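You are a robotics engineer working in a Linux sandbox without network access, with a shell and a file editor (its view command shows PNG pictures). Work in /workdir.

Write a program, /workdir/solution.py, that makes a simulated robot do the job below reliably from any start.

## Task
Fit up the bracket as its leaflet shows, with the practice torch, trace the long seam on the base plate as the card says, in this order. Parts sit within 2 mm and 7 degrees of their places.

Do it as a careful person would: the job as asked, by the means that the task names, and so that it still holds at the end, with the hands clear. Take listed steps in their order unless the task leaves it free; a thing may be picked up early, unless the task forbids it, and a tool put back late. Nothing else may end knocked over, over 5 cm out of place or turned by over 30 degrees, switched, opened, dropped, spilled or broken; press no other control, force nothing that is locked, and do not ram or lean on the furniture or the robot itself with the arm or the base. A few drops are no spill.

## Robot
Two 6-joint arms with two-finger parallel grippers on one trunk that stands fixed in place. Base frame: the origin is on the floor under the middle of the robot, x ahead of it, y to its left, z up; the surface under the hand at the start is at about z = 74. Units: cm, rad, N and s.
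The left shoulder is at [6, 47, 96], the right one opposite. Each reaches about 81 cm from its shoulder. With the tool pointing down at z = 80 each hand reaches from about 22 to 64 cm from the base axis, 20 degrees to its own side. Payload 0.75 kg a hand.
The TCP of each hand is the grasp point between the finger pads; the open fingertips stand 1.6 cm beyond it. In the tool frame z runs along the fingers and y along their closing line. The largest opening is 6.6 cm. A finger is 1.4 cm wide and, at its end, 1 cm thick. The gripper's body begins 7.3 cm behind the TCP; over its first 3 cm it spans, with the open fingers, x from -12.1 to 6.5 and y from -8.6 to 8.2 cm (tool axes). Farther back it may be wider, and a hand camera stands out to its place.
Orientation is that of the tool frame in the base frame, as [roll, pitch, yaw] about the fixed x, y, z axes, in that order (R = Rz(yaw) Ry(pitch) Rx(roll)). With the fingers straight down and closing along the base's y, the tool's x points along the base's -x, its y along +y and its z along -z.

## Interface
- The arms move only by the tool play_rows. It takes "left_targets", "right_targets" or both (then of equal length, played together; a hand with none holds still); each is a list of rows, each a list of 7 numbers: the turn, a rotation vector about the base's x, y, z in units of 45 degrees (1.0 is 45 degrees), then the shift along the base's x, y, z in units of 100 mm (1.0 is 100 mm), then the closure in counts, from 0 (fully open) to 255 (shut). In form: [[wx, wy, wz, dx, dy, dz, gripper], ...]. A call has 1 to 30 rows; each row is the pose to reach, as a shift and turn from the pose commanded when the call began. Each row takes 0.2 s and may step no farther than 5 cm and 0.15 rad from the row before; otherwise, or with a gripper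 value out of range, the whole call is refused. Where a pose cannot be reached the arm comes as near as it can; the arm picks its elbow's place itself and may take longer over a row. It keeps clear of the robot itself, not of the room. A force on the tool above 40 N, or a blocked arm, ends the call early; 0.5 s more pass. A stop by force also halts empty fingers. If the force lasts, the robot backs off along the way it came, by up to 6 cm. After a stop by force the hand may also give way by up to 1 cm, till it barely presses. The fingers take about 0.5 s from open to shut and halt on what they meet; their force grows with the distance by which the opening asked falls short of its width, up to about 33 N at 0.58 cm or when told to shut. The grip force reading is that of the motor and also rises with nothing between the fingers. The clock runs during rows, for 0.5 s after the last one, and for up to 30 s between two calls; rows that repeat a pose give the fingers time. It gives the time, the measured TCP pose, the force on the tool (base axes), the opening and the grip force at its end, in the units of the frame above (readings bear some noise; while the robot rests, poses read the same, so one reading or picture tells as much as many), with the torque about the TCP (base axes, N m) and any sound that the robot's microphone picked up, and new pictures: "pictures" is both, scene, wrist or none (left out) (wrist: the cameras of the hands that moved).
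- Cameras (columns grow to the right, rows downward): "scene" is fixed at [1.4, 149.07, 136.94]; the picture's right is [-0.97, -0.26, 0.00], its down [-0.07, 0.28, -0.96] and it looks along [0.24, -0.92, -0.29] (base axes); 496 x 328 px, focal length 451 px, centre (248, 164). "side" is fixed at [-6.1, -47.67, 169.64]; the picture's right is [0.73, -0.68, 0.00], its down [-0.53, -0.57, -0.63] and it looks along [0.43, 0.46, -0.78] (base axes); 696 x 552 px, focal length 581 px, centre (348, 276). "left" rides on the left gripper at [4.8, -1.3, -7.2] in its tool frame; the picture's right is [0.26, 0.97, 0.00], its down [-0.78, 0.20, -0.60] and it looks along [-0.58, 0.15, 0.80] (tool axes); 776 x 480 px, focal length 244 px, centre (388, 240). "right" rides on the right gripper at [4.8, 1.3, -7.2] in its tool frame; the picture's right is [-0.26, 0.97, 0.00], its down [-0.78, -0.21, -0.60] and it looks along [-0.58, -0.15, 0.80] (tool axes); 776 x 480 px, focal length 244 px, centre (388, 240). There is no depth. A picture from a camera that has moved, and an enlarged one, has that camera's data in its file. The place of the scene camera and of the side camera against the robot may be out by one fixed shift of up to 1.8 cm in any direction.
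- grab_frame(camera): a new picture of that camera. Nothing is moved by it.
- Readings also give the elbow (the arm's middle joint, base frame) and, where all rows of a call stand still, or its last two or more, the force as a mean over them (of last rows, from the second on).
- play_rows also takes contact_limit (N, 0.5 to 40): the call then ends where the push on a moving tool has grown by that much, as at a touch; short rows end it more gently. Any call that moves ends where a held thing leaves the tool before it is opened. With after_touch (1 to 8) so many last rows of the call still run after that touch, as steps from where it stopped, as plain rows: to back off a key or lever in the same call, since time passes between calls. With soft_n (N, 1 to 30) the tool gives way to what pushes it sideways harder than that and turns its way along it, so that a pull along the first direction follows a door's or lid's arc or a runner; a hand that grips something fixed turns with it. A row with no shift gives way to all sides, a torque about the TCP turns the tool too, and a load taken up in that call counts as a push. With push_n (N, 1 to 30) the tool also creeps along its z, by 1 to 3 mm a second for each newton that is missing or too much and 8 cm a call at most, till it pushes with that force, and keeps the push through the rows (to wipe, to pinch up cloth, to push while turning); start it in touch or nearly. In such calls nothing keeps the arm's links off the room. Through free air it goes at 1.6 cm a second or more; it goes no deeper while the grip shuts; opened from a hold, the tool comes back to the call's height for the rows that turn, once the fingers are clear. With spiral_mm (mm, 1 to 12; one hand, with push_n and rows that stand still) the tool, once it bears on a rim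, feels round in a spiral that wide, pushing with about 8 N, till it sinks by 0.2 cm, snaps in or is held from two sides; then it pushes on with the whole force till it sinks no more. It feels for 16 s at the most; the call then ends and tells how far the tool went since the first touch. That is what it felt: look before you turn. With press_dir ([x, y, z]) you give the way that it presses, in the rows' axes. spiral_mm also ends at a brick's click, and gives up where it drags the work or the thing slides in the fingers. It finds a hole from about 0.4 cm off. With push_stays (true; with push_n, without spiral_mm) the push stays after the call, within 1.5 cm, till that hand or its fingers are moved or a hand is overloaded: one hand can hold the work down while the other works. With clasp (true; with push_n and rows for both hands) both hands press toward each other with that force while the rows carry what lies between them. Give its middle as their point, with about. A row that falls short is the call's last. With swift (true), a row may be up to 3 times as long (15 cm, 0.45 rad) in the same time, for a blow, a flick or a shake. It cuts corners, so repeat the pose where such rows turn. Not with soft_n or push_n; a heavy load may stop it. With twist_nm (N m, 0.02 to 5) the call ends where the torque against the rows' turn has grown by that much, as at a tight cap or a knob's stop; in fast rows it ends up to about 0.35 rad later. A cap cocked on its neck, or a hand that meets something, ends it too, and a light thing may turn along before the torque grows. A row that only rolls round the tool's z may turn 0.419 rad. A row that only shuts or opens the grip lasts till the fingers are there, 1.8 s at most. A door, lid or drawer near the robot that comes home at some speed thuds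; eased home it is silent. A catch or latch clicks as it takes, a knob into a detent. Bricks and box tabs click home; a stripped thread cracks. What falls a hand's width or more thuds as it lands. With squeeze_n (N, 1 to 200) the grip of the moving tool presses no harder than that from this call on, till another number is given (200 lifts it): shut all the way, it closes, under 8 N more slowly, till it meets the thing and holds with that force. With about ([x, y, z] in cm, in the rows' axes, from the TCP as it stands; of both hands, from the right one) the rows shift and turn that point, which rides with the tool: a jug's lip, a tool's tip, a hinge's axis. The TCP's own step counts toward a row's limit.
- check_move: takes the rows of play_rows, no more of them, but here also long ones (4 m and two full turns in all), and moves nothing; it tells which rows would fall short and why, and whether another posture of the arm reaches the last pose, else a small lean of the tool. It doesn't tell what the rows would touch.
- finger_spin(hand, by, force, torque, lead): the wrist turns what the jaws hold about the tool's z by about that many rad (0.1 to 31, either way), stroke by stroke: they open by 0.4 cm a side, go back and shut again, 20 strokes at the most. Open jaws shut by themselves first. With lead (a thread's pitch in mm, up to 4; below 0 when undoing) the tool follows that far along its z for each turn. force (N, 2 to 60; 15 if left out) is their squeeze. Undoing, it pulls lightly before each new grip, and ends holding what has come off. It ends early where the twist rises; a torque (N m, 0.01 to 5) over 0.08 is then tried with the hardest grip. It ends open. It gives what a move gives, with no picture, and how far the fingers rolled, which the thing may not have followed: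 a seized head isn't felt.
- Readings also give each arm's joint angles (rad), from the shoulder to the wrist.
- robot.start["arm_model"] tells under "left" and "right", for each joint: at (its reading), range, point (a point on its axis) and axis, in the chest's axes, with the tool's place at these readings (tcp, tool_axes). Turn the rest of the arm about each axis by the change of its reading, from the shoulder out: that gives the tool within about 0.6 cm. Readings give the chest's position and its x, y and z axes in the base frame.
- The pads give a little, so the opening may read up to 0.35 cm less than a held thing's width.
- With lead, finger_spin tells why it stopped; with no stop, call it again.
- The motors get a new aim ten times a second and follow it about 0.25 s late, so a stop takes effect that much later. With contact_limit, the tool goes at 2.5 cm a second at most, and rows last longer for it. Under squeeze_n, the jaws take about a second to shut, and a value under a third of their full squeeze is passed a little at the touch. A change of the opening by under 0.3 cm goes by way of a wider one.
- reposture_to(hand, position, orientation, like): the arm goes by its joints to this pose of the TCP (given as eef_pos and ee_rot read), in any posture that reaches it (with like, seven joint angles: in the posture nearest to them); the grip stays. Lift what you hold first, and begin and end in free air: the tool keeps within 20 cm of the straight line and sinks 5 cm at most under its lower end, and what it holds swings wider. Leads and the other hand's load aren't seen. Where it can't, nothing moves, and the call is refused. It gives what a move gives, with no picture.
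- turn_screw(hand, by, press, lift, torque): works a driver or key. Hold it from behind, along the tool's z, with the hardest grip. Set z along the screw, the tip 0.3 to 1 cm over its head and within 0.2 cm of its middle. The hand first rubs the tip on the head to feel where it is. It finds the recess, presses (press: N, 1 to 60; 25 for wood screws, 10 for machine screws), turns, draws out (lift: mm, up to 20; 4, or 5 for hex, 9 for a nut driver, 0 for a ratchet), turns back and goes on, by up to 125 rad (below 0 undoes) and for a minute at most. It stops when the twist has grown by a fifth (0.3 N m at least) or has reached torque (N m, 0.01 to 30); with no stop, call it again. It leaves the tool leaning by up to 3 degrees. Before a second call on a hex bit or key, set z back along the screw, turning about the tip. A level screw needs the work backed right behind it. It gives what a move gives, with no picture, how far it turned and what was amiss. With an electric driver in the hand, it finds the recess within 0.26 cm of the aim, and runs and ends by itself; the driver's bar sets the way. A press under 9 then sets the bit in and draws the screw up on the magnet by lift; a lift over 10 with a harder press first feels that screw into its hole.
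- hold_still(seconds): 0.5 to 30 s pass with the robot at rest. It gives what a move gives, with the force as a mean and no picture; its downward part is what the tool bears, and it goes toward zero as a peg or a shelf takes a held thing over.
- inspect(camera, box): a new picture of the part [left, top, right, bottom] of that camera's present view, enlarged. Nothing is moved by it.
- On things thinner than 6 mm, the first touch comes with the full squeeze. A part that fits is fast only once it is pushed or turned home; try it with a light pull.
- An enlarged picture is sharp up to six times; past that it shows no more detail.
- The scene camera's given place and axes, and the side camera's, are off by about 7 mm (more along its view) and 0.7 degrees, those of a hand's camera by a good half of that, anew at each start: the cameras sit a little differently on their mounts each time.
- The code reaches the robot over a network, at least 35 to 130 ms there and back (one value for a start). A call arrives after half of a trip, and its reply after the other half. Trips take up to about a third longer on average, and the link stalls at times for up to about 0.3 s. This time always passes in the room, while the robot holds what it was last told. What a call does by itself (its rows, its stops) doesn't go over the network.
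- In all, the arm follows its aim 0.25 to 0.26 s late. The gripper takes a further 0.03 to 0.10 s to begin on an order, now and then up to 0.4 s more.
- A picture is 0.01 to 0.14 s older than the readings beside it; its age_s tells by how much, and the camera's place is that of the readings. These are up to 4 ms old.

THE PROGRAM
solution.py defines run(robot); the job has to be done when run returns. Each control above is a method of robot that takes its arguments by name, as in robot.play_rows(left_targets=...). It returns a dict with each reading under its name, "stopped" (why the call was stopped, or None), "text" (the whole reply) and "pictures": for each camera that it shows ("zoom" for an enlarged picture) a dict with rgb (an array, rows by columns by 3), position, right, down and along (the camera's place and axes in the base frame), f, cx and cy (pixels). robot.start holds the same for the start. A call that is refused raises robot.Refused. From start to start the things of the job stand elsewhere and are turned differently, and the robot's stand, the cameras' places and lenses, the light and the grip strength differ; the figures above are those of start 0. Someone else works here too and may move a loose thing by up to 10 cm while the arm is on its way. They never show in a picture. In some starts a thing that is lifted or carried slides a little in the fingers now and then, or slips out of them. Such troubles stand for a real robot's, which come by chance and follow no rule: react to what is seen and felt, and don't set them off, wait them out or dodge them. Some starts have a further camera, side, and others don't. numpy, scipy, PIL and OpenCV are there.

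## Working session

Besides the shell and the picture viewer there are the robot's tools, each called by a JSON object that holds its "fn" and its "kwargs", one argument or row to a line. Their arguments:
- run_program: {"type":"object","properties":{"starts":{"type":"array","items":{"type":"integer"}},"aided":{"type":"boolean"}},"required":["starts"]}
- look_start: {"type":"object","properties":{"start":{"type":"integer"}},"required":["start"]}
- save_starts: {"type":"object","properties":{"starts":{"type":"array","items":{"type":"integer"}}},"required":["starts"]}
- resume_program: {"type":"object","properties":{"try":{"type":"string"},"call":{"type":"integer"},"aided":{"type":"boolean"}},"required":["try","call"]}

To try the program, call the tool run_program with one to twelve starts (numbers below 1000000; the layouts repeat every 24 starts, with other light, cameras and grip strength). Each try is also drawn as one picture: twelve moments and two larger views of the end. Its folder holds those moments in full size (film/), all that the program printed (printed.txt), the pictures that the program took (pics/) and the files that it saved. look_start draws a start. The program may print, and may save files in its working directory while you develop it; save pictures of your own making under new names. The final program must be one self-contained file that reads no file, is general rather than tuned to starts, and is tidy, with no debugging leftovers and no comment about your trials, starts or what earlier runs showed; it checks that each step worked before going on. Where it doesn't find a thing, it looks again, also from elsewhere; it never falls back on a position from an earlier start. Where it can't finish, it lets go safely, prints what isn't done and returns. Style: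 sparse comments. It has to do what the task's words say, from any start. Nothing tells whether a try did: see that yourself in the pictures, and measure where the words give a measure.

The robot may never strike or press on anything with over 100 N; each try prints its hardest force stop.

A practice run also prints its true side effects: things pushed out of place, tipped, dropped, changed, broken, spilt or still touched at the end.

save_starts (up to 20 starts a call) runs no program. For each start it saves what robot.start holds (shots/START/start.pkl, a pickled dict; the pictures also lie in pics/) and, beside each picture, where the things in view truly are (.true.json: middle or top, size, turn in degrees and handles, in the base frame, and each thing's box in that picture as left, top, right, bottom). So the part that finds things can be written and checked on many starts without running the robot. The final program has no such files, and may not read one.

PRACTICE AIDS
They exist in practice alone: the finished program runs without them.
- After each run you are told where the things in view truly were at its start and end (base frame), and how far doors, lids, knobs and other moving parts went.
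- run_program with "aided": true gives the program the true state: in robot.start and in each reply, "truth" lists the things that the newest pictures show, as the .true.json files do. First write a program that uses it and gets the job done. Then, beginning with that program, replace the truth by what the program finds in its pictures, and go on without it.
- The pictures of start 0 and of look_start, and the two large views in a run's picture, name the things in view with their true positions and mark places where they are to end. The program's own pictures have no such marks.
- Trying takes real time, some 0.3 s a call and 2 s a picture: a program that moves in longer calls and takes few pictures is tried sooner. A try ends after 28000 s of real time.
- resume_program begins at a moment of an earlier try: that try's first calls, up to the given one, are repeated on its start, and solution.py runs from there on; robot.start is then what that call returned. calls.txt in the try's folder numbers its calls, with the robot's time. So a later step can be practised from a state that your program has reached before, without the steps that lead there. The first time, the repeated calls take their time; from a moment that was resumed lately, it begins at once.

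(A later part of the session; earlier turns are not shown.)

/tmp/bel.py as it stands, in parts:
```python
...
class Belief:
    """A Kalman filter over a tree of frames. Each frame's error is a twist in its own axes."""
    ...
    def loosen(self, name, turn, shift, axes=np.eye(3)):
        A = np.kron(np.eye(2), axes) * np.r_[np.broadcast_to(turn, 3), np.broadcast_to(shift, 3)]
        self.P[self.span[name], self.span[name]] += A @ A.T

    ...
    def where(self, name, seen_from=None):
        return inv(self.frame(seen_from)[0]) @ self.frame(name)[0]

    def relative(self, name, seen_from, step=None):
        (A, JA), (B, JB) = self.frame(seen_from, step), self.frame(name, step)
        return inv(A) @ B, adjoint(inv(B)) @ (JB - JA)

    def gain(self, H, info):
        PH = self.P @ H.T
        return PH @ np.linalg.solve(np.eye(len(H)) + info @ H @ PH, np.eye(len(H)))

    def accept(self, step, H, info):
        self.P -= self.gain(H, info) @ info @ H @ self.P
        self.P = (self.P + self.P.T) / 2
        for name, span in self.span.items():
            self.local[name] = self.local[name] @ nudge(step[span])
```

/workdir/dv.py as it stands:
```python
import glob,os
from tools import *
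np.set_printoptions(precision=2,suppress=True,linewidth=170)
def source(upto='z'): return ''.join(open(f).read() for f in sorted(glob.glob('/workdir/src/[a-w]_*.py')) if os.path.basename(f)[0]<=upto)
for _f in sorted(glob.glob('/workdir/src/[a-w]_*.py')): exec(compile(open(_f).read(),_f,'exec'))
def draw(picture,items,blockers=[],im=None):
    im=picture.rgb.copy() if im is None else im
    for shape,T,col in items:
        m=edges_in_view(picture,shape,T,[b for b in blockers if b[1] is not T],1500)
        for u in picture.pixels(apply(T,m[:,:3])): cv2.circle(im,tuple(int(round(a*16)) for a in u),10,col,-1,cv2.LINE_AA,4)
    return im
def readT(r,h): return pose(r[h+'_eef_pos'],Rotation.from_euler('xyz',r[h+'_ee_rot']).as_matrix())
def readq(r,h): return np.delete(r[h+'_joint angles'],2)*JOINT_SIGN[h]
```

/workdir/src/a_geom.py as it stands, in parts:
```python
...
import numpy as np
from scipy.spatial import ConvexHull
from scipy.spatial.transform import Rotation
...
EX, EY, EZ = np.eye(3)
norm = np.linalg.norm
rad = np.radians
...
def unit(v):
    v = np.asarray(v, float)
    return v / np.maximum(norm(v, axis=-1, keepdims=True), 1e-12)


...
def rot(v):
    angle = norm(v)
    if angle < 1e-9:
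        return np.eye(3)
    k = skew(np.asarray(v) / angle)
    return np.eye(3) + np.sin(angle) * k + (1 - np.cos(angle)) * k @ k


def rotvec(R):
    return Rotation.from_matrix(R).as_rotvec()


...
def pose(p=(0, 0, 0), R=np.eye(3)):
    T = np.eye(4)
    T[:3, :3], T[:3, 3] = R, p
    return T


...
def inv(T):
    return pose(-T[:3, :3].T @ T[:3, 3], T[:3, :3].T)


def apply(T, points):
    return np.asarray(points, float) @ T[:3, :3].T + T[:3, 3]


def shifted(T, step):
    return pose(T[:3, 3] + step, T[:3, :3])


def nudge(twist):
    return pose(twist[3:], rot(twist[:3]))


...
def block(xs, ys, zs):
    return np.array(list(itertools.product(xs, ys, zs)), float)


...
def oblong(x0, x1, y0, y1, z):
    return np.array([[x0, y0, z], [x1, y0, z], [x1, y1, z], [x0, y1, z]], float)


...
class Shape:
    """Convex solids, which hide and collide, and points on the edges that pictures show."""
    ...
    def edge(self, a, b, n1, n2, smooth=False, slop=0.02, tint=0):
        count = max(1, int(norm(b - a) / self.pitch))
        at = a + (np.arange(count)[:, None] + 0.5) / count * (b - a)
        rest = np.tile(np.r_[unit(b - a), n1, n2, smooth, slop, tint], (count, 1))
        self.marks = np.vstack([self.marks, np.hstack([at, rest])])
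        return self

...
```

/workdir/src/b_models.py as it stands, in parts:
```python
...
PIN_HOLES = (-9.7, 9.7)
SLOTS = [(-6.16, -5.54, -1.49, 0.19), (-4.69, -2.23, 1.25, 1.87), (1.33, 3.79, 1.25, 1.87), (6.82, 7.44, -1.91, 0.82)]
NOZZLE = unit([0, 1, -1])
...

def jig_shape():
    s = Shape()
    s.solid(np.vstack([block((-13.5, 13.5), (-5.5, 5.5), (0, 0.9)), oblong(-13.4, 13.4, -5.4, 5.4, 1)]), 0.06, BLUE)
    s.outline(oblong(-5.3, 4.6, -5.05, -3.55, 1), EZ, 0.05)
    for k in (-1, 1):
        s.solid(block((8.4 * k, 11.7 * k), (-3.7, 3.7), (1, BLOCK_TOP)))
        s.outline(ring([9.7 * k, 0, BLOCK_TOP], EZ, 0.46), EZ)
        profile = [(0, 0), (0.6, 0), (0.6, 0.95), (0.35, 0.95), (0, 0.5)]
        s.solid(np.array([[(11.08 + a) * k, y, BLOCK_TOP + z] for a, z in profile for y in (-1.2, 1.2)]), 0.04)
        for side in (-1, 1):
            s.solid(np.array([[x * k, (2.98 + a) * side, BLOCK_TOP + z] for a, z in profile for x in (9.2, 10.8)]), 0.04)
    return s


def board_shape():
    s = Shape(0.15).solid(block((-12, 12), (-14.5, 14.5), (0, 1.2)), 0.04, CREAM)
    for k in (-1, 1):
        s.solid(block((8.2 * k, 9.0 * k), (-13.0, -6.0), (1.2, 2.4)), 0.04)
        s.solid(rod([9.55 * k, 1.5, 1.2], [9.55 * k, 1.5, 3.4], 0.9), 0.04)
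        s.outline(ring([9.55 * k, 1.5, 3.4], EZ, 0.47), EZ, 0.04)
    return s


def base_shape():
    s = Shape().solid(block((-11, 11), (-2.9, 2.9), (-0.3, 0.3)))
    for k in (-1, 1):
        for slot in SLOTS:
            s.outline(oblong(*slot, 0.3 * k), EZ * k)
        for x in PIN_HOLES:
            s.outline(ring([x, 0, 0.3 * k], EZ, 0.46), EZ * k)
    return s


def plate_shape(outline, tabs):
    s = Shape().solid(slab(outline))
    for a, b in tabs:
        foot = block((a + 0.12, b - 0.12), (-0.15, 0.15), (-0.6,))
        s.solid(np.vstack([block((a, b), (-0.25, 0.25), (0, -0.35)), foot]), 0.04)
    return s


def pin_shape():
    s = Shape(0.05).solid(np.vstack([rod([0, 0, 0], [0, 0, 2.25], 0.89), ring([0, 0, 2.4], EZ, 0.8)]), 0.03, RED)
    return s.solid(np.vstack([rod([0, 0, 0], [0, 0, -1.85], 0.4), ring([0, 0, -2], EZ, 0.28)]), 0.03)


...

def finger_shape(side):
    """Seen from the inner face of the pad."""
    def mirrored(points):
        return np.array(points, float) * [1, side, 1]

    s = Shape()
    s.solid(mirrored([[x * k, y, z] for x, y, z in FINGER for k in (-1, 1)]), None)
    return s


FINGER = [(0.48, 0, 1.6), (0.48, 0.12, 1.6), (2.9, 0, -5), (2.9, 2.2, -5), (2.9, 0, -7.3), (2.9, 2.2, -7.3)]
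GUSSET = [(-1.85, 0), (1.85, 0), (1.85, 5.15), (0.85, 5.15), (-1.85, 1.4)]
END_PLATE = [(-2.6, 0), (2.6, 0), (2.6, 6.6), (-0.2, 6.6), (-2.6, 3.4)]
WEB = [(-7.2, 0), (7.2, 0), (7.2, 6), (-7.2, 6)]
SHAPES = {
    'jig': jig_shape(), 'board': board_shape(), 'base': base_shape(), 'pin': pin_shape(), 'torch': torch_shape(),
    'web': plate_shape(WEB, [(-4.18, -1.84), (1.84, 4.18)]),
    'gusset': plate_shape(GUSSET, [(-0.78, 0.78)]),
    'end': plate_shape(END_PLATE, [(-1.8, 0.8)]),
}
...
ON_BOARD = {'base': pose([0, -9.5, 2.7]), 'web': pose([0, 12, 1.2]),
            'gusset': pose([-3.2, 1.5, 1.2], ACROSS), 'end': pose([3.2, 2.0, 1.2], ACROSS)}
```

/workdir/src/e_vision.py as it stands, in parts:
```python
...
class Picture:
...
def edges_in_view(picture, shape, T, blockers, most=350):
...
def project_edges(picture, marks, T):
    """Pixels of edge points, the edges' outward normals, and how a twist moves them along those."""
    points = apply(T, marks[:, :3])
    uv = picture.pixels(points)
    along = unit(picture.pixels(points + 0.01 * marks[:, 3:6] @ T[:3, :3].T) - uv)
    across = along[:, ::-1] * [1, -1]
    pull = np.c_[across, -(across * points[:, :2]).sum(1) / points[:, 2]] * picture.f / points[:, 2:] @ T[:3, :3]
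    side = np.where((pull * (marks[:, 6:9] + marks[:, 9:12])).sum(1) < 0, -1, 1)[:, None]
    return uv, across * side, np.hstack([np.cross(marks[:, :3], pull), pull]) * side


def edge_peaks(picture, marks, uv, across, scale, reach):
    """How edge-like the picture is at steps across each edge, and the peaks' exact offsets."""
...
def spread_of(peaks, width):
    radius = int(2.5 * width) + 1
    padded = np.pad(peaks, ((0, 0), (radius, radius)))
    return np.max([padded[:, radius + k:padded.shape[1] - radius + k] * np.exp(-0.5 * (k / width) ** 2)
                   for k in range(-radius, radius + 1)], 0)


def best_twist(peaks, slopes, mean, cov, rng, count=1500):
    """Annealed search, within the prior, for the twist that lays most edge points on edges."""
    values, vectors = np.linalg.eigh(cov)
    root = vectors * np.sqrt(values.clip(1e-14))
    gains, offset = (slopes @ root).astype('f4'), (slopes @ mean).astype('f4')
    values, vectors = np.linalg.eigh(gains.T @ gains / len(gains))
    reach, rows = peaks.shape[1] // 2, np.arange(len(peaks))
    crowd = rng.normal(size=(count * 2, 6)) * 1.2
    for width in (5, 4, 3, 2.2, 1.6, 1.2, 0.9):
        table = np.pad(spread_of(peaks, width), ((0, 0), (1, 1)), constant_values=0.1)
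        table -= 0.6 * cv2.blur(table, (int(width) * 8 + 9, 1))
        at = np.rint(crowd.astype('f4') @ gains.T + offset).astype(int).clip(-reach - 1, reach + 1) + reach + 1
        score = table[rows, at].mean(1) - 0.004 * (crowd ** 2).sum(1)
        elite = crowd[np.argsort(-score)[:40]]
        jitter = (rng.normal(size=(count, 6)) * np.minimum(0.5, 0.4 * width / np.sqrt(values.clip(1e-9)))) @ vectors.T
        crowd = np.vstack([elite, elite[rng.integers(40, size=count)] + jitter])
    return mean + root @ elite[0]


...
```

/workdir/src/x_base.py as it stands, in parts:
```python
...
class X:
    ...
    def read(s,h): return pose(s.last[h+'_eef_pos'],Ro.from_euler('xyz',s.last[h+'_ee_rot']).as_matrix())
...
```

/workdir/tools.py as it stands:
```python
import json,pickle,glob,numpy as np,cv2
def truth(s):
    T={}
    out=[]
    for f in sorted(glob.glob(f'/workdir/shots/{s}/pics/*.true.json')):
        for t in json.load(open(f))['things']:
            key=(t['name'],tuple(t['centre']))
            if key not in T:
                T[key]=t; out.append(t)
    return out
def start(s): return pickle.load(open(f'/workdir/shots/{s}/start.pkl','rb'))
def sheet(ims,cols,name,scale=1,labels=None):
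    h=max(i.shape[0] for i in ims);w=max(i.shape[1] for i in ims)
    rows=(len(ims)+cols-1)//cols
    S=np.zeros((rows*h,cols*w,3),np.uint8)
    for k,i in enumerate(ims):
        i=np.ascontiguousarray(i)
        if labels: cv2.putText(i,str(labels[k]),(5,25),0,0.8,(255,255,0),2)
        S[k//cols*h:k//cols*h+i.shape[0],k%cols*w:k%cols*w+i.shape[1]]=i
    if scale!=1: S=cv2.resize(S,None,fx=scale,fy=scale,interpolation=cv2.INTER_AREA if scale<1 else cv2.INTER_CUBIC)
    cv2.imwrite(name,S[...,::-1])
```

View /tmp/a.png

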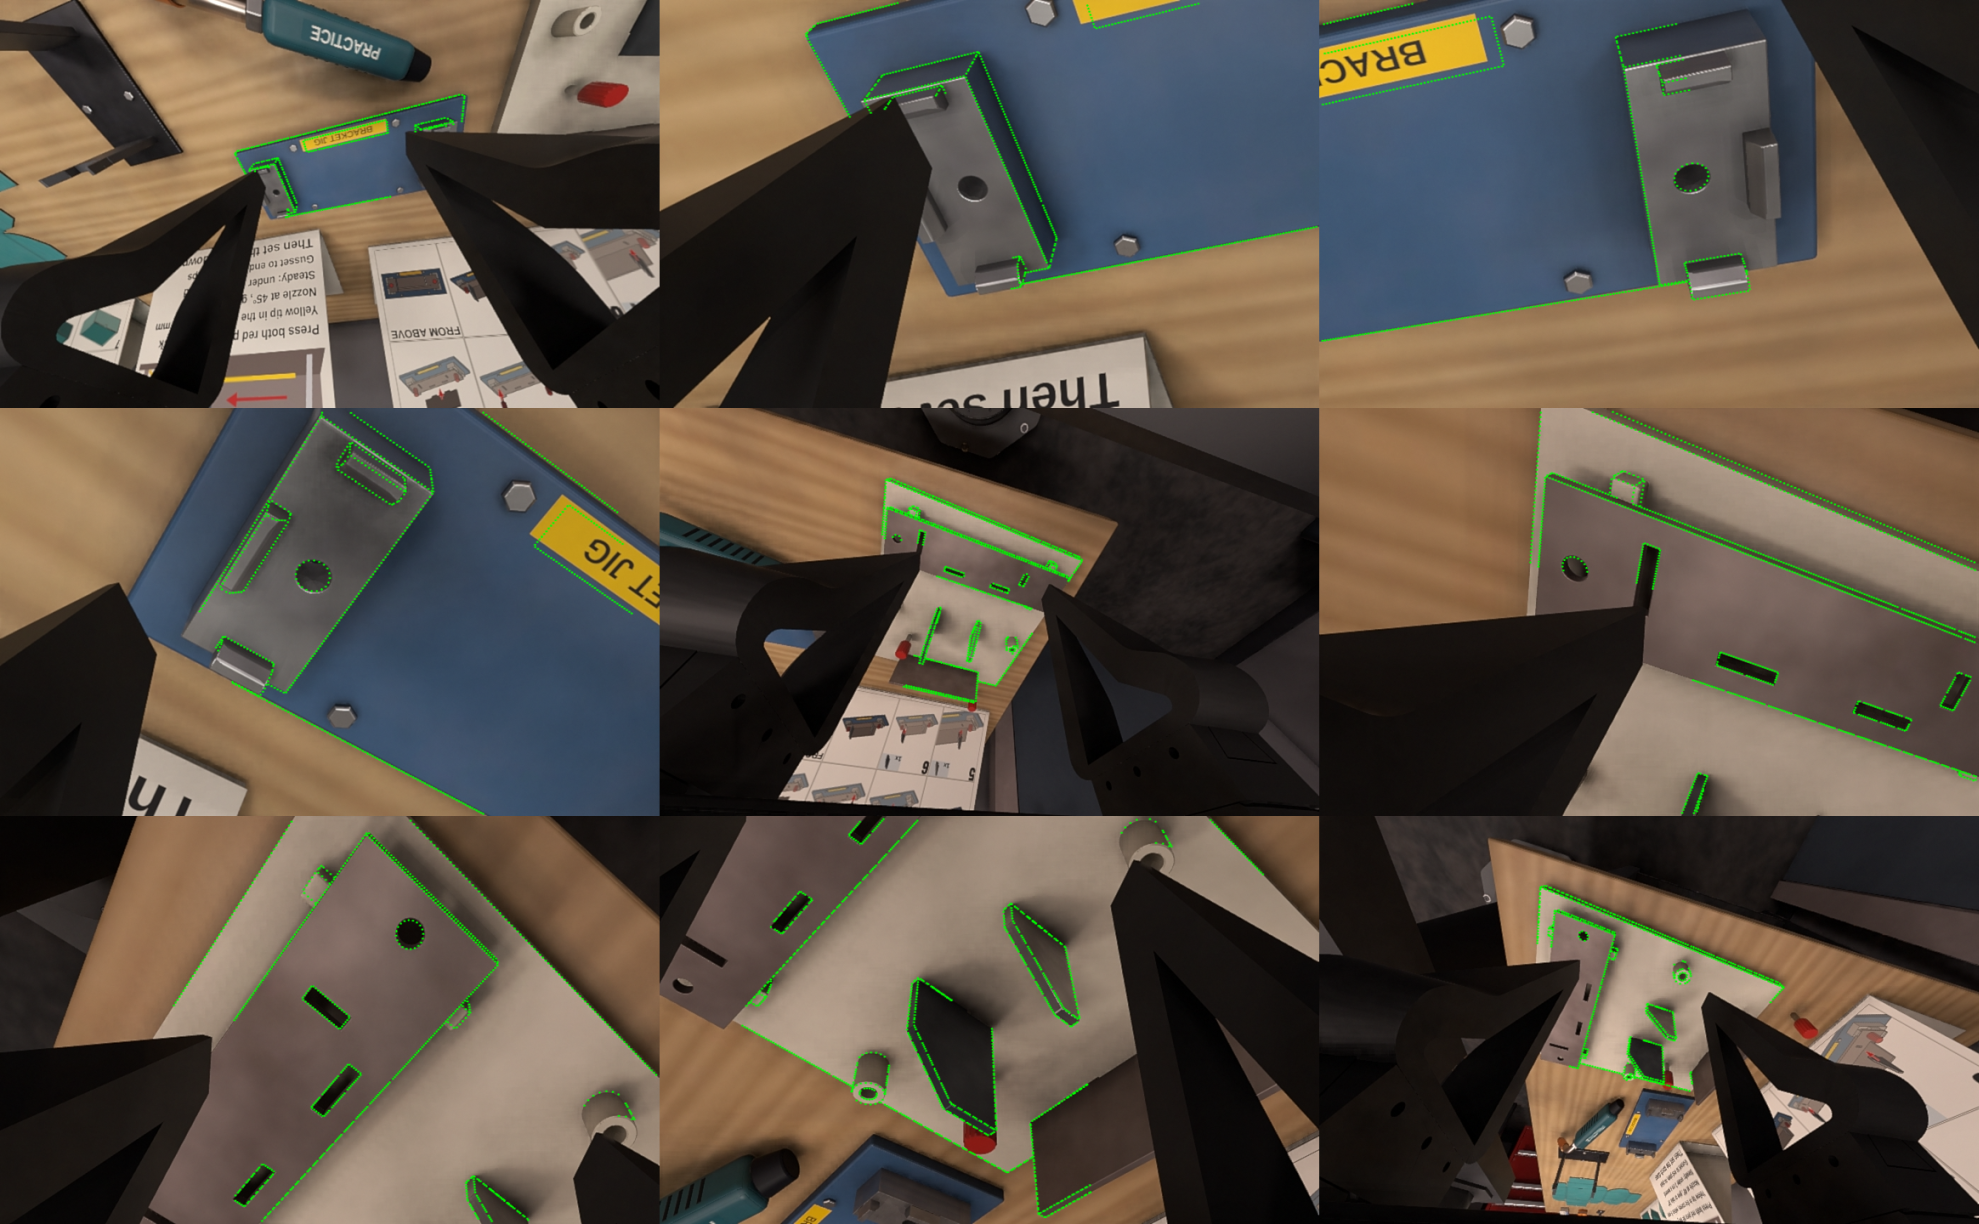

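```bash
cd /workdir; python3 - <<'EOF'
s=open('src/e_vision.py').read()
s=s[:s.index('def best_twist')]+'''def best_twist(peaks, slopes, mean, cov, rng, count=1200):
    """Annealed search, within the prior, for the twists that lay most edge points on edges."""
    values, vectors = np.linalg.eigh(cov)
    root = vectors * np.sqrt(values.clip(1e-14))
    values, vectors = np.linalg.eigh((slopes @ root).T @ (slopes @ root) / len(slopes))
    values, root = values[-12:].clip(1e-9), root @ vectors[:, -12:]
    gains, offset = (slopes @ root).astype('f4'), (slopes @ mean).astype('f4')
    reach, rows = peaks.shape[1] // 2, np.arange(len(peaks))
    crowd = rng.normal(size=(count * 3, len(values))) * 1.2
    for width in (4, 4, 3, 3, 2.2, 1.6, 1.2, 0.9):
        table = np.pad(spread_of(peaks, width), ((0, 0), (1, 1)), constant_values=0.1)
        table -= 0.6 * cv2.blur(table, (int(width) * 8 + 9, 1))
        at = np.rint(crowd.astype('f4') @ gains.T + offset).astype(int).clip(-reach - 1, reach + 1) + reach + 1
        score = table[rows, at].mean(1) - 0.004 * (crowd ** 2).sum(1)
        elite = crowd[np.argsort(-score)[:40]]
        jitter = rng.normal(size=(count, len(values))) * np.minimum(0.4, 0.35 * width / np.sqrt(values))
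        crowd = np.vstack([elite, elite[rng.integers(40, size=count)] + jitter])
    return mean + root @ elite[0]


def fit(belief, picture, shapes, blockers, rng):
    """Lay the shapes' edges on the picture. Gives the share of each that lies on edges, and the filter's update."""
    eye = picture.camera + ' camera'
    step = np.zeros(len(belief.P))
    window, update, shares = None, None, {}
    for _ in range(7):
        views = {name: belief.relative(name, eye, step) for name in shapes}
        screens = blockers(step)
        seen = {name: edges_in_view(picture, shapes[name], T, [b for n, b in screens if n != name])
                for name, (T, _) in views.items()}
        seen = {name: marks for name, marks in seen.items() if len(marks) >= 10}
        if not seen:
            return {}, None
        parts = [project_edges(picture, marks, views[name][0]) for name, marks in seen.items()]
        marks, H = np.vstack(list(seen.values())), np.vstack([views[name][1] for name in seen])
        uv, across, depth = (np.concatenate([part[k] for part in parts]) for k in range(3))
        slopes = block_diag(*[part[3] for part in parts])
        counts = [len(m) for m in seen.values()]
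        cov = H @ belief.P @ H.T
        if window is None:
            window = 3 * np.percentile(np.sqrt(((slopes @ cov) * slopes).sum(1)), 85) + 3
        scale = int(np.clip(np.ceil(window / 30), 1, 8))
        peaks, offsets = edge_peaks(picture, marks, uv, across, scale, int(min(window / scale, 45)) + 3)
        twist = np.zeros(len(H))
        if window > 5:
            mean = -H @ step
            if update is not None:
                near = slopes.T @ slopes / len(marks) * len(seen) / (window / 3) ** 2
                mean, cov = twist, np.linalg.solve(np.eye(len(H)) + cov @ near, cov)
            some = slice(None, None, len(marks) // 400 + 1)
            twist = best_twist(peaks[some], slopes[some] / scale, mean, (cov + cov.T) / 2, rng)
        noise = np.hypot(0.4 * scale, marks[:, 13] * picture.f / depth)
        independent = np.repeat([min(0.3, 20 / count) for count in counts], counts)
        rows = np.arange(len(marks))
        for slack in (2.5, 2, 1.5, 1.5):
            width = slack * np.maximum(noise, 0.7 * scale)
            votes = peaks * np.exp(-0.5 * ((offsets - (slopes @ twist)[:, None]) / width[:, None]) ** 2)
            best = votes.argmax(1)
            weight = votes[rows, best] * independent / noise ** 2
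            info = slopes.T @ (slopes * weight[:, None])
            total = belief.gain(H, info) @ (slopes.T @ (weight * offsets[rows, best]) + info @ H @ step)
            twist = H @ (total - step)
        step, update = total, (total, H, info)
        shares = {name: (v.mean(), len(v)) for name, v in zip(seen, np.split(votes.max(1), np.cumsum(counts)))}
        moved = abs(slopes @ twist).mean()
        if window <= 5 and moved < 0.3:
            break
        window = max(4 * scale, 0.25 * moved)
    return shares, update
'''
s=s.replace("return uv, across * side, np.hstack","return uv, across * side, points[:, 2], np.hstack")
s=s.replace('Pixels of edge points, the edges\' outward normals, and','Pixels of edge points, the edges\' outward normals, their depths, and')
open('src/e_vision.py','w').write(s)
s=open('src/a_geom.py').read()
s=s.replace("from scipy.spatial import","from scipy.linalg import block_diag\nfrom scipy.spatial import",1)
open('src/a_geom.py','w').write(s)
EOF
cat > dims.py <<'EOF'
"""refine numeric literals of a shape's source from fitted pictures"""
from dv import *
import re,dv
from scipy.spatial import cKDTree
def refine(expr,src,lits,obs,iters=3,prior=0.3,win=0.25):
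    """src: python source with the literals; expr builds shape (or list of shapes); obs: list of [picture,T,blockers,(k)]"""
    val=np.array([float(l) for l in lits])
    def build(v):
        m=dict(zip(lits,v));t=re.sub(r'(?<![\w.])\d+\.?\d*',lambda x:repr(float(m[x.group()])) if x.group() in m else x.group(),src)
        g=dict(vars(dv));exec(t,g);return eval(expr,g)
    v0=val.copy()
    for it in range(iters):
        S=build(val);D=[]
        feat=lambda m:np.c_[m[:,:3],abs(m[:,3:6])*2,(m[:,6:9]+m[:,9:12])*2]
        for k in range(len(val)):
            v=val.copy();v[k]+=0.02;m=build(v).marks;D.append((cKDTree(feat(m)),m))
        A=np.eye(len(val))/prior**2;bv=A@(v0-val);sh=[]
        for o in obs:
            p,T,bl=o[:3];m=edges_in_view(p,S,T,bl,600)
            if len(m)<30: continue
            uv,ac,dep,sl=project_edges(p,m,T);px=p.f/dep
            w0=np.maximum(win*px/(1+it)**1.3,1.2)
            pk,off=edge_peaks(p,m,uv,ac,1,int(w0.max()*2)+3)
            vt=pk*np.exp(-.5*(off/w0[:,None])**2);b=vt.argmax(1);r=np.arange(len(m));w=vt[r,b]/(0.4**2+(0.02*px)**2)*0.1;d=off[r,b];sh.append(vt.max(1).mean())
            G=[]
            for tr,mm in D:
                dd=mm[tr.query(feat(m))[1],:3]-m[:,:3];dd-=m[:,3:6]*(dd*m[:,3:6]).sum(1)[:,None];dd[norm(dd,axis=1)>0.06]=0
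                G.append((dd*sl[:,3:]).sum(1)/0.02)
            G=np.array(G).T
            Pi=np.linalg.inv(sl.T@(sl*w[:,None])+np.diag([1e4]*3+[25]*3));C=sl.T@(G*w[:,None]);e=sl.T@(w*d)
            A+=G.T@(G*w[:,None])-C.T@Pi@C;bv+=G.T@(w*d)-C.T@Pi@e
            o.append((Pi,C,e))
        dx=np.linalg.solve(A,bv);val=val+dx
        for o in obs:
            if len(o)>3: Pi,C,e=o.pop();o[1]=o[1]@nudge(Pi@(e-C@dx))
    print(expr,'share %.2f'%np.mean(sh),'; '.join(f'{l}->{v:.3f}({s*10:.2f})' for l,v,s in zip(lits,val,np.sqrt(np.diag(np.linalg.inv(A))))))
    return build(val)
EOF
cat > t1.py <<'EOF'
from dims import *
rng=np.random.default_rng(0)
FS={s:finger_shape(s) for s in (-1,1)}
OBS={}
def doit(b,p,names,extra):
    def blockers(step): return extra()+[(m,(SHAPES[m],b.relative(m,p.camera+' camera',step)[0],-0.02)) for m in names]
    sh,up=fit(b,p,{n:SHAPES[n] for n in names},blockers,rng)
    if up: b.accept(*up)
    for n in sh:
        if sh[n][0]>.5 and p.f>500: OBS.setdefault(n,[]).append([p,b.where(n,p.camera+' camera'),[x for m,x in blockers(None) if m!=n]])
    return {k:round(float(v[0]),2) for k,v in sh.items()}
L=pickle.load(open('runs/006_start22/log.pkl','rb'))
for i in list(range(0,18))+list(range(28,52)):
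    l=L[i];h=l['cam'];p=Picture(h,l['pic']);Tr=readT(l['read'],h)
    if l['box'] is None:
        b=Belief()
        b.put(h,None,Tr,0.05,0.7);b.put(h+' camera',h,inv(Tr)@p.given,0.005,0.3)
        b.put('jig',None,pose([52,-19,74],rot(EZ*rad(-90))),[1e-4,1e-4,.1],[1,1,1e-3])
        b.put('board',None,pose([41.7,11,74],rot(EZ*rad(-96))),1e-4,1e-3)
        for n in ON_BOARD: b.put(n,'board',ON_BOARD[n],0.01,0.05)
    sh=doit(b,p,['jig'] if h=='right' else ['board','base','web','end','gusset'],lambda:[(0,(FS[s],inv(b.local[h+' camera'])@pose([0,s*l['read'][h+'_width']/2,0]),0.6)) for s in (-1,1)])
    if i in (36,37,39): E=inv(Tr)@b.where(h);print(i,sh,np.degrees(rotvec(E[:3,:3])),E[:3,3])
def load(f):
    d=json.load(open(f+'.json'));d['rgb']=cv2.imread(f+'.png')[...,::-1].copy();return {k:np.array(v) for k,v in d.items()}
b=Belief();p=Picture('side',load('runs/003_start6/pics/007_zoom'))
b.put('side camera',None,shifted(p.given,[-.13,.37,.16]),0.002,0.2)
b.put('jig',None,pose([51.49,-19.25,74],rot(EZ*rad(-90))),[1e-4,1e-4,.01],[.2,.2,1e-3])
b.put('board',None,pose([46.4,10.8,74],rot(EZ*rad(-99))),[1e-4,1e-4,.005],[.05,.05,1e-3])
for n in ON_BOARD: b.put(n,'board',ON_BOARD[n],0.01,0.05)
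b.put('pin',None,pose([38.8,-10.8,76]),1e-3,[.05,.05,1e-3])
for k in (7,8,9,10,11,12,15):
    print(doit(b,Picture('side',load(f'runs/003_start6/pics/{k:03d}_zoom')),['jig','board','base','web','end','gusset','pin'],lambda:[]))
pickle.dump(OBS,open('/tmp/obs1.pkl','wb'))
src=open('src/b_models.py').read()
def part(fn): i=src.index('def '+fn);return src[i:src.index('\n\n\n',i)]+'\n'
head=src[:src.index('def jig_shape')]
refine('jig_shape()',head+part('jig_shape'),'13.5 5.5 13.4 5.4 5.3 4.6 5.05 3.55 8.4 11.7 3.7 2.8 0.46 0.6 0.95 0.35 0.5 11.08 1.2 2.98 9.2 10.8'.split(),OBS['jig'],4)
refine('base_shape()',head+part('base_shape'),'9.7 6.16 5.54 1.49 0.19 4.69 2.23 1.25 1.87 1.33 3.79 6.82 7.44 1.91 0.82 0.46'.split(),OBS['base'],3,win=.1)
refine('board_shape()',head+part('board_shape'),'8.2 9.0 13.0 6.0 9.55 1.5 0.9 0.47'.split(),OBS['board'],3)
refine("plate_shape(G,[])",'G=[(-1.85, 0), (1.85, 0), (1.85, 5.15), (0.85, 5.15), (-1.85, 1.4)]','5.15 0.85 1.4'.split(),OBS['gusset'],3,win=.1)
refine("plate_shape(G,[])",'G=[(-2.6, 0), (2.6, 0), (2.6, 6.6), (-0.2, 6.6), (-2.6, 3.4)]','6.6 0.2 3.4'.split(),OBS['end'],3,win=.1)
refine('pin_shape()',part('pin_shape'),'2.25 0.89 2.4 0.8 1.85 0.4 0.28'.split(),OBS['pin'],3,win=.1)
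EOF
python3 t1.py
```

```text
36 {'board': 0.64, 'base': 0.89, 'web': 0.63, 'end': 0.85, 'gusset': 0.81} [ 0.96 -0.25 -0.55] [ 0.44 -0.37 -0.49]
37 {'board': 0.74, 'base': 0.85, 'end': 0.81, 'gusset': 0.6} [ 1.03 -0.27 -0.52] [ 0.45 -0.36 -0.49]
39 {'board': 0.86, 'base': 0.94, 'web': 0.63, 'end': 0.76, 'gusset': 0.75} [ 1.26 -0.39 -0.43] [ 0.49 -0.31 -0.54]
{'jig': 0.6, 'board': 0.72}
{'jig': 0.69, 'board': 0.7}
{'jig': 0.57}
{'jig': 0.65, 'board': 0.73, 'base': 0.76, 'web': 0.81, 'end': 0.76, 'gusset': 0.81, 'pin': 0.83}
{'board': 0.75, 'base': 0.71, 'end': 0.82, 'gusset': 0.76}
{'jig': 0.58, 'board': 0.83, 'base': 0.96, 'web': 0.74, 'end': 0.79, 'gusset': 0.85}
{'pin': 0.7}
jig_shape() share 0.80 13.5->13.458(0.15); 5.5->5.444(0.09); 13.4->13.349(0.41); 5.4->5.391(0.08); 5.3->5.052(0.29); 4.6->4.996(0.21); 5.05->5.215(0.10); 3.55->3.792(0.08); 8.4->8.401(0.11); 11.7->11.790(0.12); 3.7->3.703(0.06); 2.8->2.769(0.07); 0.46->0.475(0.08); 0.6->0.665(0.08); 0.95->0.796(0.08); 0.35->0.312(0.16); 0.5->0.386(0.27); 11.08->11.087(0.13); 1.2->1.192(0.08); 2.98->2.994(0.09); 9.2->9.217(0.12); 10.8->10.794(0.13)
base_shape() share 0.90 9.7->9.709(0.11); 6.16->6.113(0.12); 5.54->5.502(0.12); 1.49->1.467(0.13); 0.19->0.247(0.13); 4.69->4.660(0.16); 2.23->2.146(0.15); 1.25->1.291(0.05); 1.87->1.897(0.04); 1.33->1.357(0.16); 3.79->3.858(0.18); 6.82->6.825(0.13); 7.44->7.441(0.13); 1.91->1.873(0.17); 0.82->0.837(0.26); 0.46->0.487(0.07)
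board_shape() share 0.82 8.2->8.027(0.10); 9.0->8.964(0.10); 13.0->12.977(0.07); 6.0->6.054(0.13); 9.55->9.492(0.07); 1.5->1.488(0.13); 0.9->0.893(0.04); 0.47->0.478(0.06)
plate_shape(G,[]) share 0.80 5.15->5.157(0.38); 0.85->0.820(0.18); 1.4->1.404(0.39)
plate_shape(G,[]) share 0.88 6.6->6.561(0.40); 0.2->0.066(0.18); 3.4->3.391(0.47)
pin_shape() share 0.75 2.25->2.120(0.58); 0.89->0.896(0.08); 2.4->2.295(0.25); 0.8->0.813(0.10); 1.85->1.935(0.54); 0.4->0.396(0.11); 0.28->0.336(0.41)
```

```bash
cd /workdir; python3 - <<'EOF'
s=open('src/b_models.py').read()
s=s.replace("SLOTS = [(-6.16, -5.54, -1.49, 0.19), (-4.69, -2.23, 1.25, 1.87), (1.33, 3.79, 1.25, 1.87), (6.82, 7.44, -1.91, 0.82)]",
"SLOTS = [(-6.11, -5.5, -1.46, 0.25), (-4.66, -2.15, 1.29, 1.9), (1.35, 3.86, 1.29, 1.9), (6.83, 7.44, -1.86, 0.85)]")
s=s.replace("block((-13.5, 13.5), (-5.5, 5.5), (0, 0.9)), oblong(-13.4, 13.4, -5.4, 5.4, 1)","block((-13.47, 13.47), (-5.46, 5.46), (0, 0.9)), oblong(-13.37, 13.37, -5.38, 5.38, 1)")
s=s.replace("oblong(-5.3, 4.6, -5.05, -3.55, 1), EZ, 0.05","oblong(-5, 5, -5.2, -3.8, 1), EZ, 0.03").replace("11.7 * k","11.8 * k")
s=s.replace("[(0, 0), (0.6, 0), (0.6, 0.95), (0.35, 0.95), (0, 0.5)]","[(0, 0), (0.65, 0), (0.65, 0.78), (0.31, 0.78), (0, 0.38)]")
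s=s.replace("EZ, 0.46)","EZ, 0.48)").replace("(8.2 * k, 9.0 * k)","(8.0 * k, 9.0 * k)").replace("9.55","9.5")
s=s.replace("(0.85, 5.15)","(0.83, 5.15)").replace("(-0.2, 6.6)","(-0.07, 6.6)")
s=s.replace("[(-4.18, -1.84), (1.84, 4.18)]","[(-4.2, -1.8), (1.8, 4.2)]").replace("(-0.78, 0.78)","(-0.8, 0.8)")
i=s.index('def finger_shape');j=s.index('GUSSET =')
s=s[:i]+'''def finger_shape(side):
    """A finger, with its pad in the plane y = 0."""
    def at(x, y, z):
        return np.array([x, y * side, z])

    s = Shape()
    pad, back = at(0, -1, 0), unit(at(0, 1, 0.3))
    tip = {k: at(0.48 * k, 0, 1.59) for k in (-1, 1)}
    s.edge(tip[-1], tip[1], pad, EZ)
    for k in (-1, 1):
        flank = unit(at(k, 0, 0.32))
        s.edge(tip[k], at(1.9 * k, 0, -3), pad, flank)
        s.edge(at(0, 0, -0.2), at(1.1 * k, 0, -3), pad, pad, slop=0.04)
    s.edge(at(0.49, 0.12, 1.58), at(1.5, 1.2, -2), back, unit(at(1, 0, 0.32)))
    return s


'''+s[j:]
open('src/b_models.py','w').write(s)
EOF
cat > t2.py <<'EOF'
from dims import *
rng=np.random.default_rng(0)
src=open('src/b_models.py').read()
def part(fn): i=src.index('def '+fn);return src[i:src.index('\n\n\n',i)]+'\n'
def pair(F,w):
    S=Shape();m=[]
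    for s in (-1,1): a=F(s).marks.copy();a[:,1]+=s*w/2;m.append(a)
    S.marks=np.vstack(m);return S
import dv;dv.pair=pair
OBS=[];ims=[];M=[]
S=pair(finger_shape,6.6)
for s in range(24):
  st=start(s)
  for h in HANDS:
    p=Picture(h,st['pictures'][h]);Tr=readT(st,h);b=Belief()
    b.put(h+' camera',None,inv(Tr)@p.given,0.006,0.35);b.put('f',None,np.eye(4),1e-5,1e-4)
    sh,up=fit(b,p,{'f':S},lambda s:[],rng);b.accept(*up)
    OBS.append([p,b.where('f',h+' camera'),[]])
for k in range(2):
    S=refine('pair(finger_shape,6.6)',part('finger_shape'),'0.48 1.9 0.2 1.1 0.49 0.12 1.5 1.2'.split(),OBS,4,win=.2)
for o,(s,h) in zip(OBS,itertools.product(range(24),HANDS)):
    C=inv(o[1]);G=inv(readT(start(s),h))@o[0].given;M.append(np.r_[np.degrees(rotvec(C[:3,:3]@G[:3,:3].T)),C[:3,3]-G[:3,3]])
M=np.array(M);print(M[::2].mean(0),M[::2].std(0),M[1::2].mean(0),M[1::2].std(0))
for k in (0,1,7,20):
    p=OBS[k][0];p.rgb=(255*np.clip(p.rgb/130.,0,1)**0.8).astype('u1');ims.append(draw(p,[(S,OBS[k][1],(0,255,0))])[100:400,150:650])
sheet(ims,2,'/tmp/a.png',1.6)
EOF
python3 t2.py
```

```text
pair(finger_shape,6.6) share 0.50 0.48->0.509(0.05); 1.9->1.762(0.05); 0.2->0.365(0.25); 1.1->0.860(0.08); 0.49->0.414(0.28); 0.12->0.277(0.85); 1.5->1.121(0.19); 1.2->1.729(0.64)
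pair(finger_shape,6.6) share 0.50 0.48->0.506(0.05); 1.9->1.765(0.04); 0.2->0.258(0.26); 1.1->0.875(0.08); 0.49->0.535(0.40); 0.12->-0.214(1.12); 1.5->1.221(0.20); 1.2->1.188(0.65)
[-1.82  1.82 -1.49 -0.71 -0.47 -0.05] [0.81 0.69 0.69 0.18 0.18 0.34] [ 1.46  1.68  1.45 -0.75  0.3  -0.26] [1.23 0.81 1.03 0.35 0.38 0.45]
```

View /tmp/a.png

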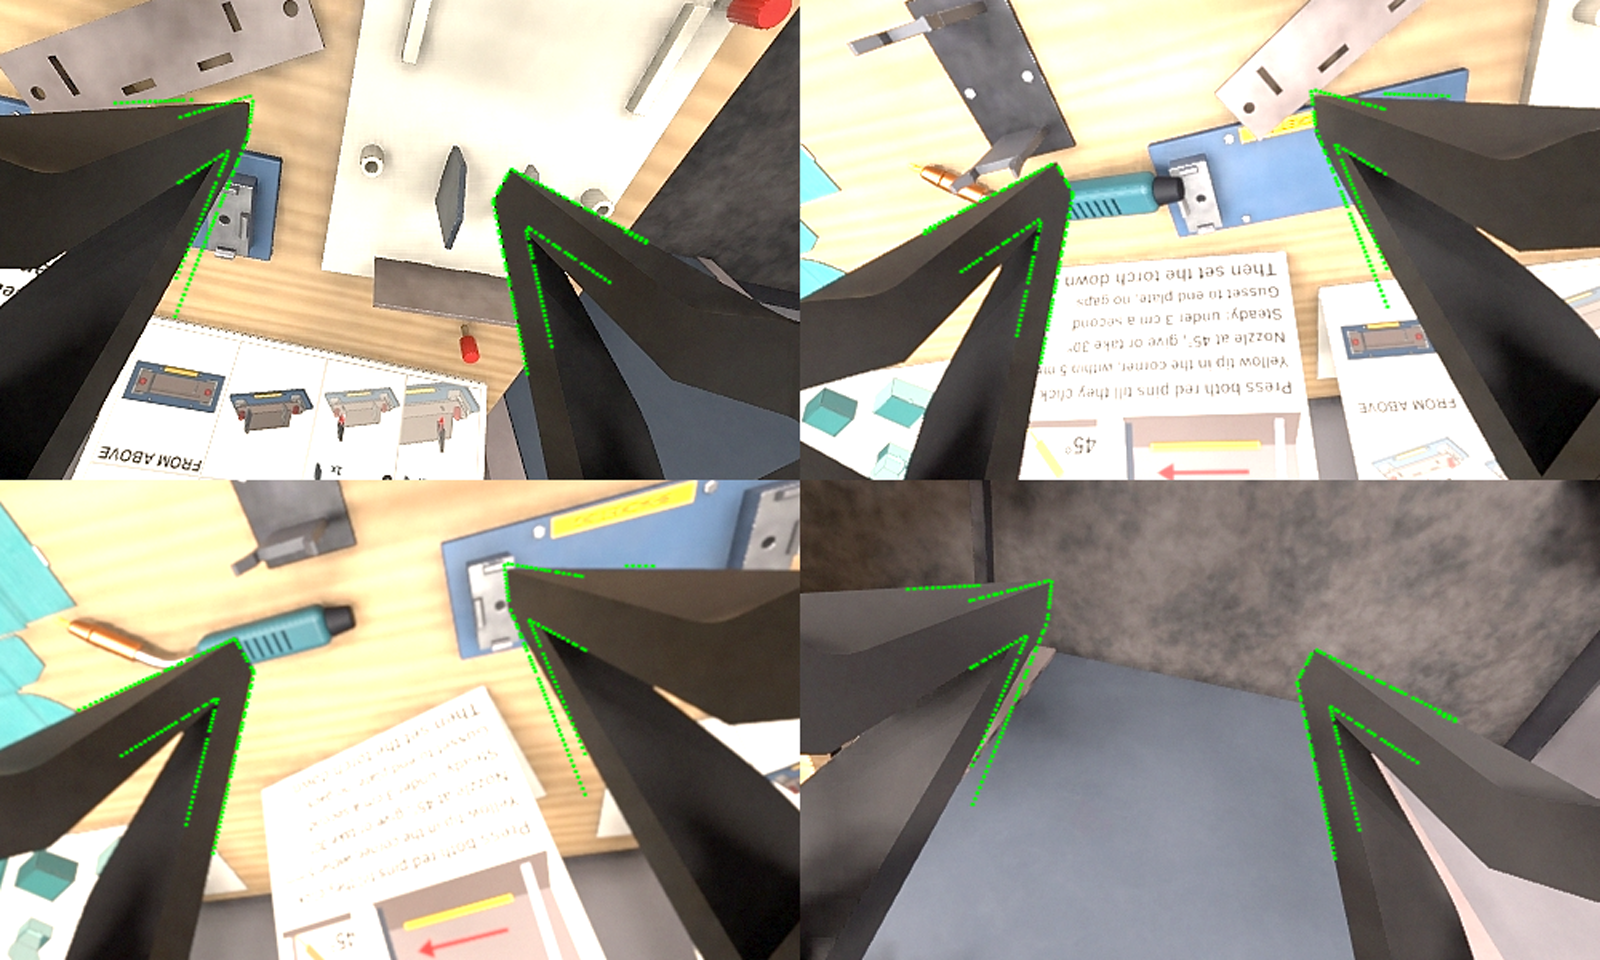

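```bash
cd /workdir; cat > t2.py <<'EOF'
from dims import *
from scipy.optimize import least_squares
rng=np.random.default_rng(0)
# edges: tipnear tipfar farbase nearbase W wfar wnear outtip outbase
V=np.array([[1.2,0,1.6],[.25,0,1.6],[-1.7,.62,-4.5],[2.1,.4,-2.5],[.6,.2,-.2],[-1.1,.62,-4.5],[1.3,.4,-2.5],[1.2,.12,1.6],[2.1,1.3,-2.5]])
E=[(0,1),(1,2),(0,3),(4,5),(4,6),(7,8)]
def mk(V,w):
    S=Shape();S.ids=[]
    for s in (-1,1):
        P=V*[1,s,1]+[0,s*w/2,0]
        for k,(a,b) in enumerate(E):
            n=len(S.marks);N=-EY*s if k<5 else EX
            S.edge(P[a],P[b],N,N,slop=0.02)
            m=S.marks[n:];m[:,13]=0.02+1e-6*(k+10*(s>0))
    return S
G=[]
for s in range(24):
  st=start(s)
  for h in HANDS: p=Picture(h,st['pictures'][h]);G.append([inv(readT(st,h))@p.given,[(p,6.6)],np.zeros(6)])
L=pickle.load(open('runs/006_start22/log.pkl','rb'))
pp=[(Picture('right',L[i]['pic']),w) for i,w in zip([18,19,20,21,22,23,24,25],6.6*(1-np.repeat([0,60,120,180],2)/255))]
G.append([inv(readT(L[18]['read'],'right'))@pp[0][0].given,pp,np.zeros(6)])
print([ (round(w,2),L[i]['read']['right_width']) for (p,w),i in zip(pp,range(18,26))])
for it in range(5):
    D=[];shs=[]
    for gi,g in enumerate(G):
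        b=Belief();h=g[1][0][0].camera
        b.put(h+' camera',None,g[0]@nudge(g[2]),0.006,0.35 if it<3 else .1);b.put('f',None,np.eye(4),1e-5,1e-4)
        for p,w in g[1]:
            S=mk(V,w);b.loosen(h+' camera',1e-3,0.03 if it>1 else .1)
            sh,up=fit(b,p,{'f':S},lambda s:[],rng);b.accept(*up);shs.append(sh['f'][0])
            T=b.where('f',h+' camera');m=edges_in_view(p,S,T,[],200);uv,ac,dep,sl=project_edges(p,m,T)
            w0=(4 if it<2 else 1.5)*(p.f/244)**.7
            pk,off=edge_peaks(p,m,uv,ac,1,int(w0*3));vt=pk*np.exp(-.5*(off/w0)**2);bb=vt.argmax(1);r=np.arange(len(m))
            ok=vt[r,bb]>.25;ids=np.rint((m[:,13]-.02)*1e6).astype(int)
            D.append((gi,w,p.rays((uv+ac*off[r,bb][:,None])[ok])*1,ids[ok],p.f))
        X=inv(g[0])@b.local[h+' camera'];g[2]=np.r_[rotvec(X[:3,:3]),X[:3,3]]
    Ea=np.array(E);V0=V.copy()
    def one(V,x,d):
        gi,w,rays,ids,f=d;C=G[gi][0]@nudge(x);s=np.where(ids>=10,1,-1);sc=np.c_[s*0+1,s,s*0+1];o=np.c_[0*s,s*w/2,0*s]
        A=apply(inv(C),V[Ea[ids%10,0]]*sc+o);B=apply(inv(C),V[Ea[ids%10,1]]*sc+o);n=np.cross(A,B)
        return (n*rays).sum(1)/norm(n[:,:2],axis=1)*f/0.5*.4
    n=V.size
    for _ in range(6):
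        N=n+6*len(G);A=np.zeros((N,N));bv=np.zeros(N)
        pr=np.r_[(np.ones_like(V)*[.5,.5,.5]*1).ravel(),np.tile([.004]*3+[.3]*3,len(G))];pr[[8,11,17,20,26]]=1e-3
        A+=np.diag(pr**-2.);bv-=np.r_[(V-V0).ravel(),np.ravel([g[2] for g in G])]/pr**2
        for d in D:
            x=G[d[0]][2];r=one(V,x,d);w=1/(1+(r/.6)**2)
            J=np.array([(one(V+1e-4*e.reshape(V.shape),x,d)-r)/1e-4 for e in np.eye(n)]+[(one(V,x+1e-5*e,d)-r)/1e-5 for e in np.eye(6)]).T
            ix=np.r_[:n,n+6*d[0]:n+6*d[0]+6];A[np.ix_(ix,ix)]+=J.T@(J*w[:,None]);bv[ix]-=J.T@(w*r)
        dx=np.linalg.solve(A,bv);V=V+dx[:n].reshape(V.shape)
        for k,g in enumerate(G): g[2]=g[2]+dx[n+6*k:n+6*k+6]
    print(it,np.mean(shs).round(2),np.median(np.concatenate([abs(one(V,G[d[0]][2],d)) for d in D])).round(2))
print(np.round(V,3).tolist())
M=np.array([np.r_[np.degrees(g[0][:3,:3]@g[2][:3]),g[0][:3,:3]@g[2][3:]] for g in G]);print(M[:48:2].mean(0),M[:48:2].std(0),'\n',M[1::2].mean(0),M[1::2].std(0),'\n',M[45],M[48])
ims=[]
for g,k in ((G[0],0),(G[7],0),(G[48],1),(G[48],7)):
    p,w=g[1][k];p.rgb=(255*np.clip(p.rgb/130.,0,1)**0.8).astype('u1');ims.append(draw(p,[(mk(V,w),inv(g[0]@nudge(g[2])),(0,255,0))]))
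sheet(ims,2,'/tmp/a.png',1)
EOF
python3 t2.py
```

```text
[(np.float64(6.6), 6.58), (np.float64(6.6), 6.58), (np.float64(5.05), 5.0), (np.float64(5.05), 5.0), (np.float64(3.49), 3.5), (np.float64(3.49), 3.5), (np.float64(1.94), 1.88), (np.float64(1.94), 1.88)]
0 0.41 0.12
1 0.8 0.1
2 0.8 0.09
3 0.8 0.09
4 0.8 0.09
[[0.94, -0.009, 1.468], [-0.038, -0.028, 1.429], [-2.165, 0.562, -4.5], [1.671, 0.443, -2.5], [0.306, 0.168, -0.284], [-1.192, 0.573, -4.5], [0.737, 0.394, -2.5], [0.907, 0.14, 1.549], [1.723, 1.899, -2.5]]
[-0.02  0.04 -0.06  0.03 -0.06  0.09] [0.19 0.13 0.18 0.29 0.25 0.45] 
 [-0.01 -0.02  0.05 -0.01 -0.02 -0.1 ] [0.12 0.15 0.14 0.47 0.21 0.44] 
 [ 0.24 -0.27 -0.09 -0.51 -0.25  0.28] [ 0.22 -0.45 -0.16 -0.47 -0.25  0.25]
```

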